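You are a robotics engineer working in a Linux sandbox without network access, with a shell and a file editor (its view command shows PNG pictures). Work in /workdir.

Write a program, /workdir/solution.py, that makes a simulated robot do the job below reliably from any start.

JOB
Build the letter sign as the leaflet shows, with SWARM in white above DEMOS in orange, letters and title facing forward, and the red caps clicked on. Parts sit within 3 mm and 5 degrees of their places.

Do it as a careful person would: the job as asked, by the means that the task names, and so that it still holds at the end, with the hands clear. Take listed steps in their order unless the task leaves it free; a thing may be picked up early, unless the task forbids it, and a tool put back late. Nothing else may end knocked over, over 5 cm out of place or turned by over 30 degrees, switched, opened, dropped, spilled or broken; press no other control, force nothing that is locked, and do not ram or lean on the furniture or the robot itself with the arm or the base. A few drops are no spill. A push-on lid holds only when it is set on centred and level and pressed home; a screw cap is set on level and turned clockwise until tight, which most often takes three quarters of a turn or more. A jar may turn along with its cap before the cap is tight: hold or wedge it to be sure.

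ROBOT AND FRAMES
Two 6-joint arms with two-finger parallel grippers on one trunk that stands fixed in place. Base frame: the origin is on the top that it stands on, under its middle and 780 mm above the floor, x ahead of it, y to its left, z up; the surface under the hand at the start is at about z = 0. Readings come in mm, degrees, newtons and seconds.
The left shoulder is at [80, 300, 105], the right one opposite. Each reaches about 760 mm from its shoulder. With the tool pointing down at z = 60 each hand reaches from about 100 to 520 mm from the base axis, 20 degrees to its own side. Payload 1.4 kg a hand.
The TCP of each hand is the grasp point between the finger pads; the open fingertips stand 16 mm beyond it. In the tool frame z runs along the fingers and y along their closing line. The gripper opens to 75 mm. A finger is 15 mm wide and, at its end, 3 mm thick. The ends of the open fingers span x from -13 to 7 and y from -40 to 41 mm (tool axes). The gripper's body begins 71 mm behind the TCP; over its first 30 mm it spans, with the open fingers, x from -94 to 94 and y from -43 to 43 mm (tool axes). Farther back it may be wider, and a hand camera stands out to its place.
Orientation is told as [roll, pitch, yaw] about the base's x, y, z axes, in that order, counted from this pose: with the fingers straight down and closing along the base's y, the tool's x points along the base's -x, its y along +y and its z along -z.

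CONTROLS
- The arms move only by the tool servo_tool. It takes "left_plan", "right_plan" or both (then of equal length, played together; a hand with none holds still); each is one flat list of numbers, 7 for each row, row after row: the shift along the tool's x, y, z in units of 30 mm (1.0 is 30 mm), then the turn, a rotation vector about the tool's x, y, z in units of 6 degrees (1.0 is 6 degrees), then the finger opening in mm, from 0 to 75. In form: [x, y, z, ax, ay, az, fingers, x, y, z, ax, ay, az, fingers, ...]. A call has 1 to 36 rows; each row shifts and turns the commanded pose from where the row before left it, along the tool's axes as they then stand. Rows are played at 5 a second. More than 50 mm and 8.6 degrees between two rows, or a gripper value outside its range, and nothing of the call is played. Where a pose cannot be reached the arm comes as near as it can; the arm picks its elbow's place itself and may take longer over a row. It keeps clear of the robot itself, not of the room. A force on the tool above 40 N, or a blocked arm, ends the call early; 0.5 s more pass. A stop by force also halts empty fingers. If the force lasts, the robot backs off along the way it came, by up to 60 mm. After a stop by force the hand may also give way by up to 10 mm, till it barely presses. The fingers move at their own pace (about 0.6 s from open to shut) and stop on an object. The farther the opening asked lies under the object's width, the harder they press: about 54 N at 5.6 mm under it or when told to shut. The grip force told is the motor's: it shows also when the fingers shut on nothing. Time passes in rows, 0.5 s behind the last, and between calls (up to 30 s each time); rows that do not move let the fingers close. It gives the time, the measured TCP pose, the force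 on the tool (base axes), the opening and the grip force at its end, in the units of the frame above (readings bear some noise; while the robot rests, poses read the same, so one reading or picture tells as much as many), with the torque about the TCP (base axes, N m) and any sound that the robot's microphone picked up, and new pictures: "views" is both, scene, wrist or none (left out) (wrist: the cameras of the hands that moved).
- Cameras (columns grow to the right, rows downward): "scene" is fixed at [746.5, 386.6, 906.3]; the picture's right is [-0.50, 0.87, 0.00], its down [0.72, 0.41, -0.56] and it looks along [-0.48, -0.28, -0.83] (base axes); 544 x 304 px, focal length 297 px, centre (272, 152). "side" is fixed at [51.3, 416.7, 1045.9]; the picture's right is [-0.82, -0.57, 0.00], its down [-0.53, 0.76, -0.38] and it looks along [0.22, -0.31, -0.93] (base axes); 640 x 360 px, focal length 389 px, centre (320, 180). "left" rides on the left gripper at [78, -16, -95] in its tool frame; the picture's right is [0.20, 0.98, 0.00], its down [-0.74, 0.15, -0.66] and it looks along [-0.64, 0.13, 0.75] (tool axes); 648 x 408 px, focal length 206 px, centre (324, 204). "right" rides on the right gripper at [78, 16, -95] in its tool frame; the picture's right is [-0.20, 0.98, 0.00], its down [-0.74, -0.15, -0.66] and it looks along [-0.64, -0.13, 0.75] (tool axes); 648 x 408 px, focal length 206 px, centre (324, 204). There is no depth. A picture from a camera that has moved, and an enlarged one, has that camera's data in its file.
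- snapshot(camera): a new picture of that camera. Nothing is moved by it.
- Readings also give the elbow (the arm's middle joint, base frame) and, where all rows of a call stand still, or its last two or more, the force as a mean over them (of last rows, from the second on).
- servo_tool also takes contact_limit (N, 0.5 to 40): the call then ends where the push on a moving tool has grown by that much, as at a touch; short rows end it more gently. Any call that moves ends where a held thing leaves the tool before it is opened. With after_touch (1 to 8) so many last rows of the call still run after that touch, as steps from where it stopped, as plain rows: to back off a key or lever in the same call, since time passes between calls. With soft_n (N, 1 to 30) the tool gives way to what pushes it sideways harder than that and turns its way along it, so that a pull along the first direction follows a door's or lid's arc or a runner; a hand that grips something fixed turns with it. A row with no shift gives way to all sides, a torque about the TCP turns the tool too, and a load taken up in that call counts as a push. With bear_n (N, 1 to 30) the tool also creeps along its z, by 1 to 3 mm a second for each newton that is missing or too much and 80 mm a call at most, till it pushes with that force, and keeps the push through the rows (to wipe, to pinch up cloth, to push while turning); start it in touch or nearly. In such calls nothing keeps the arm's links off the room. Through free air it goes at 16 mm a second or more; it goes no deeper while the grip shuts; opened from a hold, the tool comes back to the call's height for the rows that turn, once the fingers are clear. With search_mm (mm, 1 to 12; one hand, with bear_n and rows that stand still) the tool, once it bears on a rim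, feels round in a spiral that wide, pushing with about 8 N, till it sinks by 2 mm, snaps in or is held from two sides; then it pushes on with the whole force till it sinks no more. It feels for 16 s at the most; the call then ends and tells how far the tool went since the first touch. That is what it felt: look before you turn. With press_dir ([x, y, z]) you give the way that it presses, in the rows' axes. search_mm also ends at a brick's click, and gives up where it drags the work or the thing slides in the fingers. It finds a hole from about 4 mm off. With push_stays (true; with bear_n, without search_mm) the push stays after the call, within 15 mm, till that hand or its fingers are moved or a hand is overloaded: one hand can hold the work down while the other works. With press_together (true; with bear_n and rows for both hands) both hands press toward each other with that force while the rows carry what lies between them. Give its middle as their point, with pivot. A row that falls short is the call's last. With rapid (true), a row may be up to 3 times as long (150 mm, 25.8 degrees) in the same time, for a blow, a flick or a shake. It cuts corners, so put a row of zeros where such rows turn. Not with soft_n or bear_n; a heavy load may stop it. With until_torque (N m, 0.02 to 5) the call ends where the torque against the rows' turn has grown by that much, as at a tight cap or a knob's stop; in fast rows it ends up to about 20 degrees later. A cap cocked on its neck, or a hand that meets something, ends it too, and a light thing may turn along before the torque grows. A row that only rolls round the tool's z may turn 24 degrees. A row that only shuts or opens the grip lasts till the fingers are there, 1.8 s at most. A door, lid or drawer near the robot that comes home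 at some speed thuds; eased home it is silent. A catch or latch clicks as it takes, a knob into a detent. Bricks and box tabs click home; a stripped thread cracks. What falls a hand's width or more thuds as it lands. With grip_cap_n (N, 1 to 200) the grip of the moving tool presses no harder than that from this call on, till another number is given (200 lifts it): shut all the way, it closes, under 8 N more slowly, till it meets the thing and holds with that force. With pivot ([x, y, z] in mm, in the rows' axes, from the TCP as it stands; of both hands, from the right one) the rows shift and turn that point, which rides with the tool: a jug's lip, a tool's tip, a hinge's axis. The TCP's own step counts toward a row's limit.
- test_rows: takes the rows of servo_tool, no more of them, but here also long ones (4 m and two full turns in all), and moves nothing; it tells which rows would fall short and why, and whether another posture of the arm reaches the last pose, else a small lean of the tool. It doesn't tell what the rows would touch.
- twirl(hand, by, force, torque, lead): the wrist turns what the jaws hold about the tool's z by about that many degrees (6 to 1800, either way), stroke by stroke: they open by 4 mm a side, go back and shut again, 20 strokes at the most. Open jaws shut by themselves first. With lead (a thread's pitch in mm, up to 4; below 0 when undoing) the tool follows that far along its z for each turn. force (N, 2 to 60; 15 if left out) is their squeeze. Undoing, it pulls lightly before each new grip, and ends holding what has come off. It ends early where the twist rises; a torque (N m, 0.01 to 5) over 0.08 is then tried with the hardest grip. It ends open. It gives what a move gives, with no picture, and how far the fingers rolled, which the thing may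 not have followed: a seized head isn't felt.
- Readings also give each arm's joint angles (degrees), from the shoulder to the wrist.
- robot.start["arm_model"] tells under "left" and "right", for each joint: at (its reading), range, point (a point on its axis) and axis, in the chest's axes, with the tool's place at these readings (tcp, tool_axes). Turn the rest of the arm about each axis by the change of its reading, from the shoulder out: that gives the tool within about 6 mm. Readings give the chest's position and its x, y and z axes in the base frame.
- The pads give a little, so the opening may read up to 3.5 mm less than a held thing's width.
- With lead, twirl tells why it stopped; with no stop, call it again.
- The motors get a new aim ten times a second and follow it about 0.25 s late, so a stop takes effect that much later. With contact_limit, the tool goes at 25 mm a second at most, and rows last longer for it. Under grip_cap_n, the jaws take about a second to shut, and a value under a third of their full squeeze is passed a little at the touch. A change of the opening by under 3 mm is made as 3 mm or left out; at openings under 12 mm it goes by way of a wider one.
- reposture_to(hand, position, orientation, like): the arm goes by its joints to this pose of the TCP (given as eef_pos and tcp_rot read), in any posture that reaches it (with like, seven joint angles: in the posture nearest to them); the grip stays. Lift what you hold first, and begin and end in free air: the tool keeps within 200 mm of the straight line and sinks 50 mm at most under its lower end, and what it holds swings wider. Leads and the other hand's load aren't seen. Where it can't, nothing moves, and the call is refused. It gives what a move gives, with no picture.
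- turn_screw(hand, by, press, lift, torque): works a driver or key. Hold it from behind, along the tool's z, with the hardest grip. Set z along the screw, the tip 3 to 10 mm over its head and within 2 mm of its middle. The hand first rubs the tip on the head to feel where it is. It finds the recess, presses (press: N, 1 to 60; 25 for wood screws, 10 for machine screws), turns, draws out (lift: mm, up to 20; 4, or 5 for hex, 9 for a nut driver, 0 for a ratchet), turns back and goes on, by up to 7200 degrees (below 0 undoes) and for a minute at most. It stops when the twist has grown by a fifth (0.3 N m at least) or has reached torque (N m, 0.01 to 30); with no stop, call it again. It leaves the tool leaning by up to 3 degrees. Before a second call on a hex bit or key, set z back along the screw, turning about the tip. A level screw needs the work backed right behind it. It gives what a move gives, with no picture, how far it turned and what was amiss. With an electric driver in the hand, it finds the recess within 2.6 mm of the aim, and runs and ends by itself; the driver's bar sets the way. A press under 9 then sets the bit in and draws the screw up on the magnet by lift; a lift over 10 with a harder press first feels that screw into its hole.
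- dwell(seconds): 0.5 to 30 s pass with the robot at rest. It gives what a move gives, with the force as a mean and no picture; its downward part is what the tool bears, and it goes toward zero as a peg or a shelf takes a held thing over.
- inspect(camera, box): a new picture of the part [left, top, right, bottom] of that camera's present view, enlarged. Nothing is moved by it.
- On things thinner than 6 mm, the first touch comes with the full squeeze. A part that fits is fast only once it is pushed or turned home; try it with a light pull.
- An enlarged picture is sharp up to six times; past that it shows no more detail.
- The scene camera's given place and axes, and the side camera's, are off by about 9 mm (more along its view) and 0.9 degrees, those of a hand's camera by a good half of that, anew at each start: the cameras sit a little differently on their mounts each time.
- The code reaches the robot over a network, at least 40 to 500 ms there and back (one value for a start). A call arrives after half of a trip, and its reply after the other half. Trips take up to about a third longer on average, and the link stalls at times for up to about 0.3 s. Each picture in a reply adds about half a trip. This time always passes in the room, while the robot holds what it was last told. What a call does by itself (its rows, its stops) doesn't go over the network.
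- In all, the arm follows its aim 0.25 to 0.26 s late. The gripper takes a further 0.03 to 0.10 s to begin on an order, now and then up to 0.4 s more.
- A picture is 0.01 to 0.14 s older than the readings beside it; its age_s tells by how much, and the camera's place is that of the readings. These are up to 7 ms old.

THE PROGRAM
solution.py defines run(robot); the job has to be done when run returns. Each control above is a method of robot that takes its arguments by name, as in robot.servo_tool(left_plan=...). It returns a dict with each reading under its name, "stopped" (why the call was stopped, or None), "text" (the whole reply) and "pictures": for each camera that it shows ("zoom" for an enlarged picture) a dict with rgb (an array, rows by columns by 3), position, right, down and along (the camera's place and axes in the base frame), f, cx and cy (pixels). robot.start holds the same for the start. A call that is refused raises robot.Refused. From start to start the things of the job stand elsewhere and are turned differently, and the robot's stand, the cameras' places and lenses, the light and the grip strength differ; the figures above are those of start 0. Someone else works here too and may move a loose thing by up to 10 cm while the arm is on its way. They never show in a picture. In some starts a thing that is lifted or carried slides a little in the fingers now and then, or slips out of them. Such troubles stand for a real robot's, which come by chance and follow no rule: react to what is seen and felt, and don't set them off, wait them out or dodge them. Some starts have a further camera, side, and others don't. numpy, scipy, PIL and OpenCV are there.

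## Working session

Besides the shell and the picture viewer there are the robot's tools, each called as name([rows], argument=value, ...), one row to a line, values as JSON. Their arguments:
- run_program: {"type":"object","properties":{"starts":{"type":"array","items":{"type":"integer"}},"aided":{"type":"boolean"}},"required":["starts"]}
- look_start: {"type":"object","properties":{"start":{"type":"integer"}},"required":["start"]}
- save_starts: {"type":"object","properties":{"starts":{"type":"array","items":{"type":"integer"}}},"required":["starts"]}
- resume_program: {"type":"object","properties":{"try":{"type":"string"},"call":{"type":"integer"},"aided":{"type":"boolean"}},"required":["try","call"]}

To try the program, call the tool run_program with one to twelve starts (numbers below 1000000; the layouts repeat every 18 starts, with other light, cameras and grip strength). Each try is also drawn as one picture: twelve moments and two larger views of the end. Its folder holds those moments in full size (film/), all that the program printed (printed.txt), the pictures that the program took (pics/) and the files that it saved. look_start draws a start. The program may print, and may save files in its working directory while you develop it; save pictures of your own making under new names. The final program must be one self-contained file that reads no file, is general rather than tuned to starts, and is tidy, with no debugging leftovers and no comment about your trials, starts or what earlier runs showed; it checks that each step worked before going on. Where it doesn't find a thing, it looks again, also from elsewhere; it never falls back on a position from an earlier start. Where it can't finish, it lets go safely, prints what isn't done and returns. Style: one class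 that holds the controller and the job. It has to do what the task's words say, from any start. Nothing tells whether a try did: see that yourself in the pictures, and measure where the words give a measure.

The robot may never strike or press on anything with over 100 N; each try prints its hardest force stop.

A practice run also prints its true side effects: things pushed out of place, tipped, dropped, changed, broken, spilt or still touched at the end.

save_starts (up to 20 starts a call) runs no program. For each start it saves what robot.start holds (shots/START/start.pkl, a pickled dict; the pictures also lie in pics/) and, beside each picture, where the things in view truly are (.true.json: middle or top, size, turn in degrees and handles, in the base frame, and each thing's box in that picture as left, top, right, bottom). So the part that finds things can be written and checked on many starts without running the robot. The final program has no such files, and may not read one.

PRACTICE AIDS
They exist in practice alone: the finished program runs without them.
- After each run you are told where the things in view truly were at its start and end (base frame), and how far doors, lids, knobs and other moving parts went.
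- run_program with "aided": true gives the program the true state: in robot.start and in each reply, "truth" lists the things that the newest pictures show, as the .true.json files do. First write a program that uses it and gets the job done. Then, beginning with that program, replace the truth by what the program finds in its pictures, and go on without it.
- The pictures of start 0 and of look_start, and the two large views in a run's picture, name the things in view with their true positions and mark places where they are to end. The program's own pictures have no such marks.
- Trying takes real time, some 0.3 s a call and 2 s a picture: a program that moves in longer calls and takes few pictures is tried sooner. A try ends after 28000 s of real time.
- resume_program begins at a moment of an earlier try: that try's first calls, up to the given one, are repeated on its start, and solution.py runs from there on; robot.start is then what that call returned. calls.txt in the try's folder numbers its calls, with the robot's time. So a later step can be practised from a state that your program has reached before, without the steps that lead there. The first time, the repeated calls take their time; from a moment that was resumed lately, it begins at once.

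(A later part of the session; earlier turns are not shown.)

View /workdir/runs/037_start58/film.png

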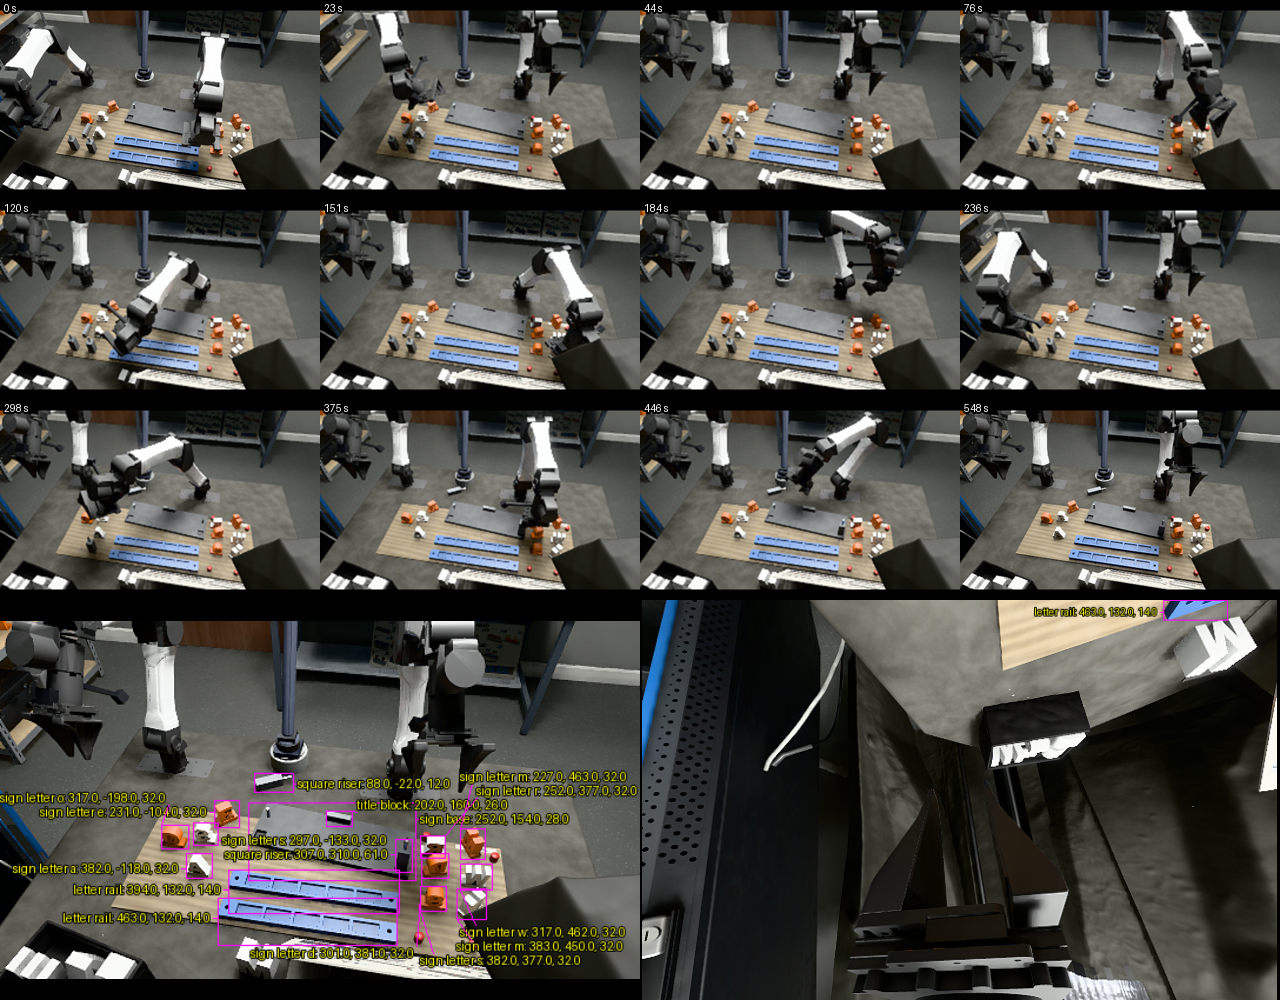

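```bash
cd /workdir; ls; wc -l src/*.py; cat runs/037_start58/log.txt | grep -v "see#" | sed -n 1,140p | cut -c1-220
```

```text
dev
pics
runs
shots
solution.py
src
src_020
src_022
src_024
src_027
src_029
src_033
src_037
src_old
start0
v
   277 src/p1_geometry.py
   219 src/p2_shapes.py
   188 src/p3_vision.py
   154 src/p4_search.py
   204 src/p5_state.py
   398 src/p6_find.py
   189 src/p7_motion.py
   163 src/p8_plan.py
   294 src/p9_job.py
  2086 total
[0 0s]  REJOIN 
[1 2s]  REJOIN 
[3 5s]  travel left [-12  -8   0 -14 -15   0] [310 204 225] err [ 0.   0.3 -0.1  0.3  0.2 -0.5]
[5 8s]  travel left [-35   0  -8 -12   0  40] [294 102 224] err [ 0.1  0.2  0.  -0.1 -0.1 -0.2]
[7 11s]  travel left [  8 -22   5 -22   0   0] [311 335 265] err [-0.3 -0.  -0.2  0.5  0.6  0.2]
[7 11s]  REJOIN [ 0.   0.4  0.6 -0.3  0.   0.1]
[9 14s]  travel right [ 12  -8   0 -14  15   0] [ 310 -202  225] err [ 0.4  0.1  0.1 -0.2 -0.3 -0.3]
[11 17s]  travel right [ 35   0  -8 -12   0 -40] [ 293 -101  224] err [ 0.2 -0.3  0.6 -0.5 -0.  -0.3]
[13 20s]  travel right [ 43   1   0 -19  26 -13] [225 -39 207] err [-0.2  0.  -0.5  0.5 -0.  -0.1]
[15 23s]  travel right [ 31  14  -9 -15  30 -29] [293 -44 189] err [ 0.  -0.3  0.5 -0.1  0.   0.1]
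[17 26s]  travel right [ 54  38 -37 -14  32 -75] [230 148 181] err [-0.1  0.4 -0.3 -0.   0.1 -0. ]
[19 29s]  travel right [ 41  42 -48 -19  29 -56] [364 112 186] err [-0.1  0.6 -0.5 -0.5  0.1  0.1]
[21 32s]  travel right [ 69  26 -30 -20  -2 -97] [198 162 200] err [-0.   0.   0.   0.1  0.   0.1]
[23 35s]  travel right [  39   -7   11  -26  -10 -101] [314 -77 185] err [ 0.   0.2 -0.1  0.3  0.1 -0.2]
[25 39s]  travel right [-14  -3  17 -22  45 -74] [ 358 -224  204] err [ 0.1  0.2 -0.2  0.2 -0.1  0.1]
[27 44s]  travel right [ -8 -22   5 -22   0   0] [ 311 -335  264] err [-0.1 -0.2  0.   0.3  0.1 -0.1]
[27 44s]  REJOIN [ 0.6 -0.5  0.6 -0.9 -0.5 -0.5]
[29 48s]  travel left [-14 -14  12 -10  -9 -17] [260 236 189] err [ 0.3  0.2 -0.4  0.3 -0.1  0.1]
[31 54s]  travel left [-70 -14  24 -10  23 -91] [232 141 169] err [-0.1  0.3 -0.  -0.1  0.1  0.3]
[33 59s]  travel left [ -2 -34  29 -13  21 -33] [203 379 184] err [ 0.3 -0.2 -0.   0.2  0.1 -0.5]
[35 63s]  travel left [-58  13 -15 -19   9  42] [257 -19 195] err [ 0.2  0.1 -0.1  0.5 -0.3 -0.6]
[37 66s]  travel left [-56 -33  27 -23  -1  42] [148 114 185] err [ 0.1  0.7 -0.4  0.2  0.2 -0.2]
[39 71s]  travel left [-52   5  -4 -23   5  87] [265 -15 195] err [-0.3  0.2 -0.4  0.7  0.1 -0.1]
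[41 76s]  travel left [ 18  -5  12 -37  26  99] [408 445 192] err [-0.1  0.2 -0.1  0.3  0.3  0.4]
[42 76s] IDENT rail@[399 135  14] yaw90 tilt0 -> rail@[399 136  14] yaw89 tilt0 [1, 2, 3] rail 263/0.62 rail 69/0.46 rail 49/0.44
[42 76s] IDENT rail@[468 135  14] yaw90 tilt0 -> rail@[468 135  14] yaw90 tilt0 [1, 2, 3] rail 147/0.52 rail -26/0.38 rail -32/0.37
[42 76s] IDENT base@[257 159  28] yaw-97 tilt0 -> base@[257 159  28] yaw-97 tilt0 [1, 2, 3] base 208/0.57 base -183/0.25
[42 76s] FOUND 21 missing [] cpu 25
[43 102s]  travel left [  1  22 -18  -9  29  68] [438 352 156] err [-0.2  0.5 -0.6  0.1  0.2  0.5]
[54 110s]  travel left [ 10  -5  15 -13  40  28] [268 431 172] err [-0.1  0.1 -0.   0.  -0.2  0.1]
[62 118s]  travel left [-25  50 -44  -9 -41  88] [432 -30 148] err [ 0.1  0.6 -1.   1.7  0.1 -0.4]
[70 126s]  travel left [-53  37 -29 -13  21  53] [331 -35 100] err [ 0.2  0.7 -0.9 -0.1 -0.2 -0.2]
[76 134s]  travel left [ 24  -4  29 -31  11 -36] [258 461  94] err [-0.  -0.2 -0.1  0.2 -0.   0.3]
[83 142s]  travel left [-47  26 -24 -50 -21 -92] [ 421 -133  243] err [-0.2 -0.2  0.6 -0.3  0.1  0.1]
[91 151s]  travel left [ 21  37 -28 -10  -3 -83] [452 495 103] err [-0.   0.1 -0.4  0.1  0.1  0. ]
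[95 157s]  travel left [  8 -22   5 -22   0   0] [313 341 276] err [-0.2  0.  -0.  -0.1  0.3 -0.2]
[95 157s]  REJOIN [ 0.3 -0.2  0.1 -0.4 -0.5  0.2]
[97 162s]  travel right [ 22 -25  29 -28  43  33] [ 221 -132  180] err [ 0.  -0.4 -0.1  0.2 -0.1 -0.2]
[101 167s]  travel right [ 19   3  11 -31  17 107] [ 409 -171  132] err [ 0.   0.3 -0.3  0.4 -0.  -0.1]
[105 174s]  travel right [ -8 -22   5 -22   0   0] [ 311 -329  262] err [-0.2 -0.1 -0.1  0.2 -0.2  0.3]
[105 174s]  REJOIN [-0.1 -0.8  0.5 -0.5  0.1  0.5]
[107 178s]  travel left [ 25  -9  24 -41 -19  33] [362 365 155] err [-0.2 -0.   0.1  0.1  0.3  0.2]
[113 184s]  travel left [ 41 -29  28 -13  12   9] [156 432 165] err [-0.2 -0.4 -0.1 -0.1  0.2  0.7]
[117 189s]  travel left [ 35  36 -28  -9 -16  78] [457 480 123] err [ 0.1  0.3 -0.2  0.3 -0.1 -0.3]
[120 189s] IDENT oO@[ 319 -194   33] yaw90 tilt0 -> oO@[ 319 -195   33] yaw-91 tilt0 [37, 44, 55] oO 82/0.56 oO 74/0.55 oD -8/0.38
[120 189s] IDENT cap@[471 353  15] yaw7 tilt2 -> cap@[471 353  15] yaw-2 tilt0 [20, 71, 79] cap 44/0.68 cap 41/0.66 cap 8/0.43
[120 189s] IDENT cap@[219 370  15] yaw10 tilt0 -> cap@[219 370  15] yaw9 tilt1 [21, 49, 76] cap 41/0.67 cap 40/0.65 cap 3/0.41
[120 189s] IDENT cap@[472 454  15] yaw11 tilt1 -> cap@[472 454  15] yaw9 tilt0 [22, 30, 62] cap 41/0.66 cap 39/0.65 cap 12/0.37
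[120 189s] IDENT riser@[ 460 -191   55] yaw-1 tilt0 -> riser@[ 460 -191   55] yaw-1 tilt0 [38, 56, 68] riser 156/0.67
[120 189s] IDENT riser@[ 460 -115   55] yaw-0 tilt0 -> riser@[ 460 -115   55] yaw-0 tilt0 [39, 69] riser 137/0.66
[120 189s] IDENT oM@[234 469  33] yaw23 tilt0 -> oM@[234 469  33] yaw23 tilt0 [23, 31, 72] oM 202/0.74 oM 199/0.73 oD -49/0.32
[120 189s] IDENT oD@[308 386  33] yaw-72 tilt0 -> oD@[308 386  33] yaw-72 tilt0 [24, 32, 63] oD 125/0.62 oO -39/0.33 oD -40/0.33
[120 189s] IDENT oS@[389 381  33] yaw-90 tilt0 -> oS@[389 381  33] yaw-90 tilt0 [33, 73, 80] oS 115/0.59 oS 45/0.47 oO 4/0.41
[120 189s] IDENT cap@[255 518  15] yaw3 tilt0 -> cap@[255 518  15] yaw6 tilt0 [25, 50, 74] cap 36/0.64 cap 33/0.62 cap 7/0.34
[120 189s] IDENT wA@[ 385 -115   33] yaw90 tilt0 -> wA@[ 385 -115   33] yaw89 tilt0 [45, 57, 65] wA 154/0.66 wA 150/0.65 wR -47/0.32
[120 189s] IDENT wR@[259 382  33] yaw-90 tilt0 -> wR@[259 382  33] yaw-91 tilt0 [26, 51, 77] wR 114/0.59 wS -41/0.33 wR -41/0.33
[120 189s] IDENT wM@[391 454  33] yaw135 tilt0 -> wM@[391 455  33] yaw135 tilt0 [27, 34, 52] wM 148/0.65 wM 146/0.64 wA -72/0.27
[120 189s] IDENT wW@[325 467  33] yaw90 tilt0 -> wW@[325 467  33] yaw90 tilt0 [28, 35, 53] wW 159/0.64 wW 159/0.66 wA -21/0.36
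[120 189s] IDENT wS@[ 300 -129   33] yaw-87 tilt0 -> wS@[ 300 -129   33] yaw-87 tilt0 [40, 46, 58] wS 117/0.59 wS 36/0.46 wR -9/0.39
[120 189s] IDENT oE@[234 -99  33] yaw132 tilt0 -> oE@[234 -99  33] yaw132 tilt0 [41, 59, 66] oE 179/0.70 oE 32/0.45 oD -13/0.38
[120 189s] IDENT title@[ 375 -173   21] yaw178 tilt0 -> title@[ 375 -173   20] yaw177 tilt0 [42, 47, 60] title 492/0.62 title 129/0.78
[120 189s] SEAT 1 title cpu 32
[120 189s] GRASP title title@[ 375 -173   20] yaw177 tilt0 right cost 3.7 w14.0 lean 18 at [ 3. -0. 30.]
[121 198s]  travel left [  8 -22   5 -22   0   0] [311 341 275] err [-0.1 -0.4  0.5 -0.1  0.1  0.2]
[121 198s]  REJOIN [-0.2 -0.4 -0.1  0.2 -0.3 -0.5]
[123 202s]  travel right [ 24   5  22 -46  -9 -27] [ 362 -172   66] err [ 0.3  0.2 -0.2  0.  -0.3 -0.1]
[125 202s]  miss 1.87
[126 204s]  glide [ 1.1 -1.8 -5. ] err [-0.5  0.8  0.7] [-0.1  0.  -0.1] q [ 0.1 -0.1 -0.1  0.1  0.1 -0. ] F [-0.6, 0.7, 0.9] lead [-0.  -0.3 -0.1]
[127 204s]  miss 1.09
[128 206s]  glide [  8.8  -1.5 -26.3] err [ 0.   0.4 -1. ] [0.1 0.  0.1] q [ 0.1  0.2  0.1 -0.1 -0.1 -0.2] F [-0.2, -0.8, 0.2] lead [ 0.  -0.4  0. ]
[130 209s]  fingers 0 -> 13.1 50.1
[131 210s]  glide [ 0.  0. 16.] err [-0.6 -0.1 -1.3] [ 0.1  0.2 -0.1] q [ 0.   0.2  0.1  0.  -0.  -0. ] F [-0.4, -0.6, -1.0] lead [ 0.1 -0.4  0.2]
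[131 210s] PLACE title [207. 165.  12.] tilt 0 lean 18
[132 215s]  travel right [ 74  41 -30 -32   1   7] [207 161  68] err [-0.   0.  -0.2  0.4  0.   0.1]
[135 218s]  glide [ 0.6  0.5 -8.7] err [0.7 0.3 0.6] [ 0.1 -0.2 -0. ] q [-0.  -0.1  0.1 -0.2 -0.1  0. ] F [1.0, 1.4, -0.4] lead [-0.  -0.3  0.1]
[137 220s]  glide [-0.9 -0.7 -4.5] err [-0.5  0.5  1.1] [-0.3 -0.  -0. ] q [-0.   0.1 -0.4  0.3  0.3  0.1] F [-0.1, 1.1, 0.7] lead [ 0.1 -0.4 -0.1]
[138 220s]  miss 0.86
[139 223s]  glide [  0.5  -0.4 -16.8] err [ 0.1 -0.1  2.5] [-0.2  0.1  0.1] q [-0.1  0.1 -0.8  0.8  0.2 -0.1] F [0.1, 0.4, 2.8] lead [ 0.1 -0.3 -0.5]
[139 223s]  height 1.04
[139 223s]  height 1.04
[139 223s]  height 1.04
[142 226s]  fingers 20.0 -> 20.2 0.0
[143 228s]  glide [-1.1 -9.4 29.5] err [-1.1 -0.1 -2.7] [0.  0.1 0.1] q [ 0.1 -0.1  0.7 -0.6 -0.1 -0.2] F [-0.5, 0.1, 0.5] lead [ 0.3 -0.3  0.3]
[145 228s] VERIFY title [-0.3  0.1  0.1  0.3  0.1 -0.3] ok
[145 228s] SEAT 2 left riser cpu 32
[145 228s] GRASP left riser riser@[ 459 -191   55] yaw-0 tilt0 right cost 5.0 w24 lean 0 at [ 0.  0. 64.]
[146 236s]  travel right [  10   27  -14  -15   -2 -101] [ 458 -191  104] err [-0.2  0.3  0.2 -0.   0.2  0.2]
[148 236s]  miss 1.92
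[149 239s]  glide [ 1.7  0.6 -2.7] err [ 0.8 -0.6  2.1] [-0.2  0.1  0.1] q [-0.1 -0.  -0.4  0.3  0.   0. ] F [-0.2, -0.3, 0.7] lead [ 0.2 -0.2  1. ]
[150 239s]  miss 1.37
[151 242s]  glide [ -1.    0.8 -33. ] err [-0.2  1.   1.4] [ 0.2  0.  -0.2] q [ 0.1  0.2 -0.6  0.6  0.   0. ] F [0.1, -0.1, 0.2] lead [ 0.3 -0.4  0.8]
[153 244s]  fingers 0 -> 23.0 50.2
[154 246s]  glide [ 0.  0. 12.] err [1.  0.3 0.6] [-0. -0. -0.] q [ 0.   0.2 -0.5  0.2 -0.  -0. ] F [-0.4, -0.2, -1.1] lead [ 0.1 -0.4  0.7]
[154 246s] PLACE stage [120. -70.   0.] tilt 0 lean 0
[155 252s]  travel right [ 71  -1  26 -28  -1 -42] [118 -70  79] err [ 0.3 -0.2 -0.1  0.2 -0.1 -0.2]
[158 255s]  glide [ 1.  -0.1 -5.7] err [-0.3 -1.2 -0.3] [-0.   0.4 -0. ] q [-0.2  0.   0.1  0.1  0.2  0.2] F [-0.7, -1.6, -0.3] lead [ 0.2 -0.2  0.7]
[159 256s]  glide [ 0.3  1.2 -5.7] err [0.2 0.7 2.4] [0.  0.1 0.2] q [-0.1  0.1 -0.6  0.6  0.  -0.2] F [1.0, 0.7, 4.9] lead [ 0.2 -0.2  0.7]
[162 260s]  fingers 34 -> 34.0 0.0
[163 262s]  glide [ 1.2  0.7 47. ] err [ 1.1 -0.2 -1.6] [0.1 0.1 0. ] q [-0.2  0.2  0.2 -0.2 -0.   0.2] F [-0.4, -0.1, -0.5] lead [ 0.1 -0.2  0.9]
[163 262s] GRASP left riser riser@[120 -69  49] yaw120 tilt0 left cost 0.0 w24 lean 0 at [ 0.  0. 64.]
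[164 266s]  travel right [ -8 -22   5 -22   0   0] [ 311 -328  261] err [ 0.1 -0.  -0.1  0.1 -0.3 -0.1]
[164 266s]  REJOIN [-0.1 -0.2 -0.1 -0.4  0.2 -0.5]
[166 275s]  travel left [-72  21  -4 -14  -2 102] [121 -70 100] err [ 0.1 -0.2  0.4 -0.5  0.  -0.2]
[168 275s] PRINT Trying again: the riser is not where it was
[169 278s]  glide [-0.1  0.  20. ] err [-0.2 -0.4 -1.5] [0.2 0.1 0.1] q [-0.  -0.2  0.6 -0.7 -0.  -0. ] F [-0.7, -0.1, -0.4] lead [-0.1  0.   0.3]
[170 280s]  travel left [-60  23 -18 -20   4 106] [ 248 -112  167] err [-0.1 -0.5 -0.1 -0.2  0.1 -0. ]
[173 284s]  travel left [-36  10  27 -29 -40  63] [180  41  96] err [-0.1 -0.   0.   0.2  0.2  0.4]
[175 284s] IDENT riser@[120 -69  49] yaw120 tilt0 -> DROPPED [98, 100] riser -125/0.07
[175 284s] SEARCH riser [120.11 -69.36   0.  ]
[176 288s]  travel left [-38  -9  20 -30 -44  46] [178  33 210] err [ 0.4  0.3  0.1  0.  -0.3 -0.3]
[178 291s]  travel left [-62  26 -32 -12  -4  84] [ 211 -127  212] err [ 0.2 -0.   0.2 -0.6 -0.2 -0.2]
[180 295s]  travel left [-23   8   7 -22 -37 105] [323  44 188] err [ 0.1  0.2  0.2 -0.1 -0.1 -0.4]
[182 298s]  travel left [-37  42 -50 -15 -35  89] [ 374 -110  237] err [-0.1 -0.2 -0.4  0.4  0.1  0.1]
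[184 303s]  travel left [-51  -6   8 -17 -29  31] [143  33 213] err [ 0.1 -0.3  0.2 -0.4  0.4 -0.1]
[186 306s]  travel left [-50 -33  50 -46 -17  46] [132  88 112] err [ 0.8 -1.2  0.5  0.6 -0.3 -0.6]
[189 311s]  travel left [-47  27  -8 -22 -12  88] [275 -58  97] err [-0.2  0.1 -0.  -0.3 -0.  -0. ]
[191 311s] IDENT riser@[ 91 -17  12] yaw-151 tilt90 -> riser@[ 91 -15  12] yaw-151 tilt90 [107, 109] riser 160/0.81
[191 311s] GRASP left riser riser@[ 460 -115   55] yaw-1 tilt0 right cost 5.2 w24 lean 6 at [-1.  0. 64.]
[192 318s]  travel left [  8 -22   5 -22   0   0] [315 341 277] err [-0.4 -0.6  0.7 -1.4  0.3  0.2]
[192 318s]  REJOIN [-0.4 -0.5  0.2 -0.7  0.4  0.4]
[194 322s]  travel right [ 24  42 -41  -8  -4 -26] [ 455 -116  113] err [-0.1 -0.2  0.6 -0.5 -0.   0.1]
[196 322s]  miss 0.16
[197 326s]  glide [  4.3  -0.1 -42.8] err [0.9 0.8 2.7] [-0.3 -0.6 -0.3] q [ 0.1 -0.4  0.  -0.3 -0.   0.2] F [2.4, 0.8, 0.7] lead [-0.2 -0.1 -0.3]
[198 327s]  glide [-0.9 -0.8 -2.7] err [-0.2  0.7  0.6] [-0.  -0.2  0.2] q [ 0.1 -0.2  0.2 -0.1 -0.  -0.2] F [-0.1, -1.7, -0.9] lead [-0.2 -0.2 -0.4]
[200 330s]  fingers 0 -> 23.2 50.0
[201 331s]  glide [ 0.  0. 12.] err [-0.5 -0.1 -2.9] [0.1 0.2 0. ] q [ 0.   0.   0.6 -0.4 -0.  -0.1] F [-2.0, -0.7, -1.4] lead [-0.1 -0.2  0.5]
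[201 331s] PLACE stage [135.  35.   0.] tilt 0 lean 6
[202 336s]  travel right [ 81  18   3 -30  -1   8] [135  32  76] err [-0.  -0.2  0.   0.1  0.1  0.1]
[205 339s]  glide [ 0.3  0.2 -9.6] err [ 0.3 -0.8 -0.3] [-0.   0.4 -0.3] q [-0.   0.2 -0.1  0.3 -0.   0.3] F [0.4, -0.3, 0.4] lead [-0.2  0.   0.5]
[206 340s]  glide [-0.3  0.8 -5.7] err [ 0.2 -0.3  1.9] [ 0.   0.1 -0. ] q [-0.  -0.1 -0.3  0.4 -0.   0. ] F [0.3, 1.3, 3.2] lead [-0.2  0.1  0.2]
[209 344s]  fingers 34 -> 34.2 0.1
[210 346s]  glide [-0.  -5.6 54.7] err [-0.3 -0.  -2.6] [ 0.   0.1 -0. ] q [ 0.1  0.1  0.5 -0.5 -0.1 -0.1] F [-0.7, -0.5, -1.3] lead [-0.1  0.1  0.9]
[210 346s] GRASP left riser riser@[135  35  49] yaw180 tilt0 left cost 0.0 w24 lean 0 at [ 0.  0. 64.]
[211 350s]  travel right [ -8 -22   5 -22   0   0] [ 313 -327  262] err [ 0.2 -0.1  0.  -0.3 -0.  -0.1]
[211 350s]  REJOIN [ 0.6  0.1 -0.5  1.5 -0.1 -0.5]
[213 356s]  travel left [-74  13   7 -16  -1 -16] [136  35 102] err [ 0.2 -0.1 -0.2  0.1  0.1  0.1]
[215 356s]  miss 0.93
[216 360s]  glide [ -0.2  -0.9 -36.7] err [-0.1  0.7 -0.2] [ 0.2  0.3 -0.2] q [ 0.1  0.2 -0.1  0.2 -0.1  0.1] F [-0.7, -0.1, 0.6] lead [-0.2 -0.  -0.1]
[218 362s]  fingers 0 -> 23.0 50.1
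[219 364s]  glide [ 0.  0. 12.] err [ 0.3 -1.2 -1.5] [-0.  -0.2 -0. ] q [-0.   0.2  0.1 -0.4 -0.   0. ] F [-0.2, -0.2, -1.0] lead [-0.2  0.2  0.1]
```

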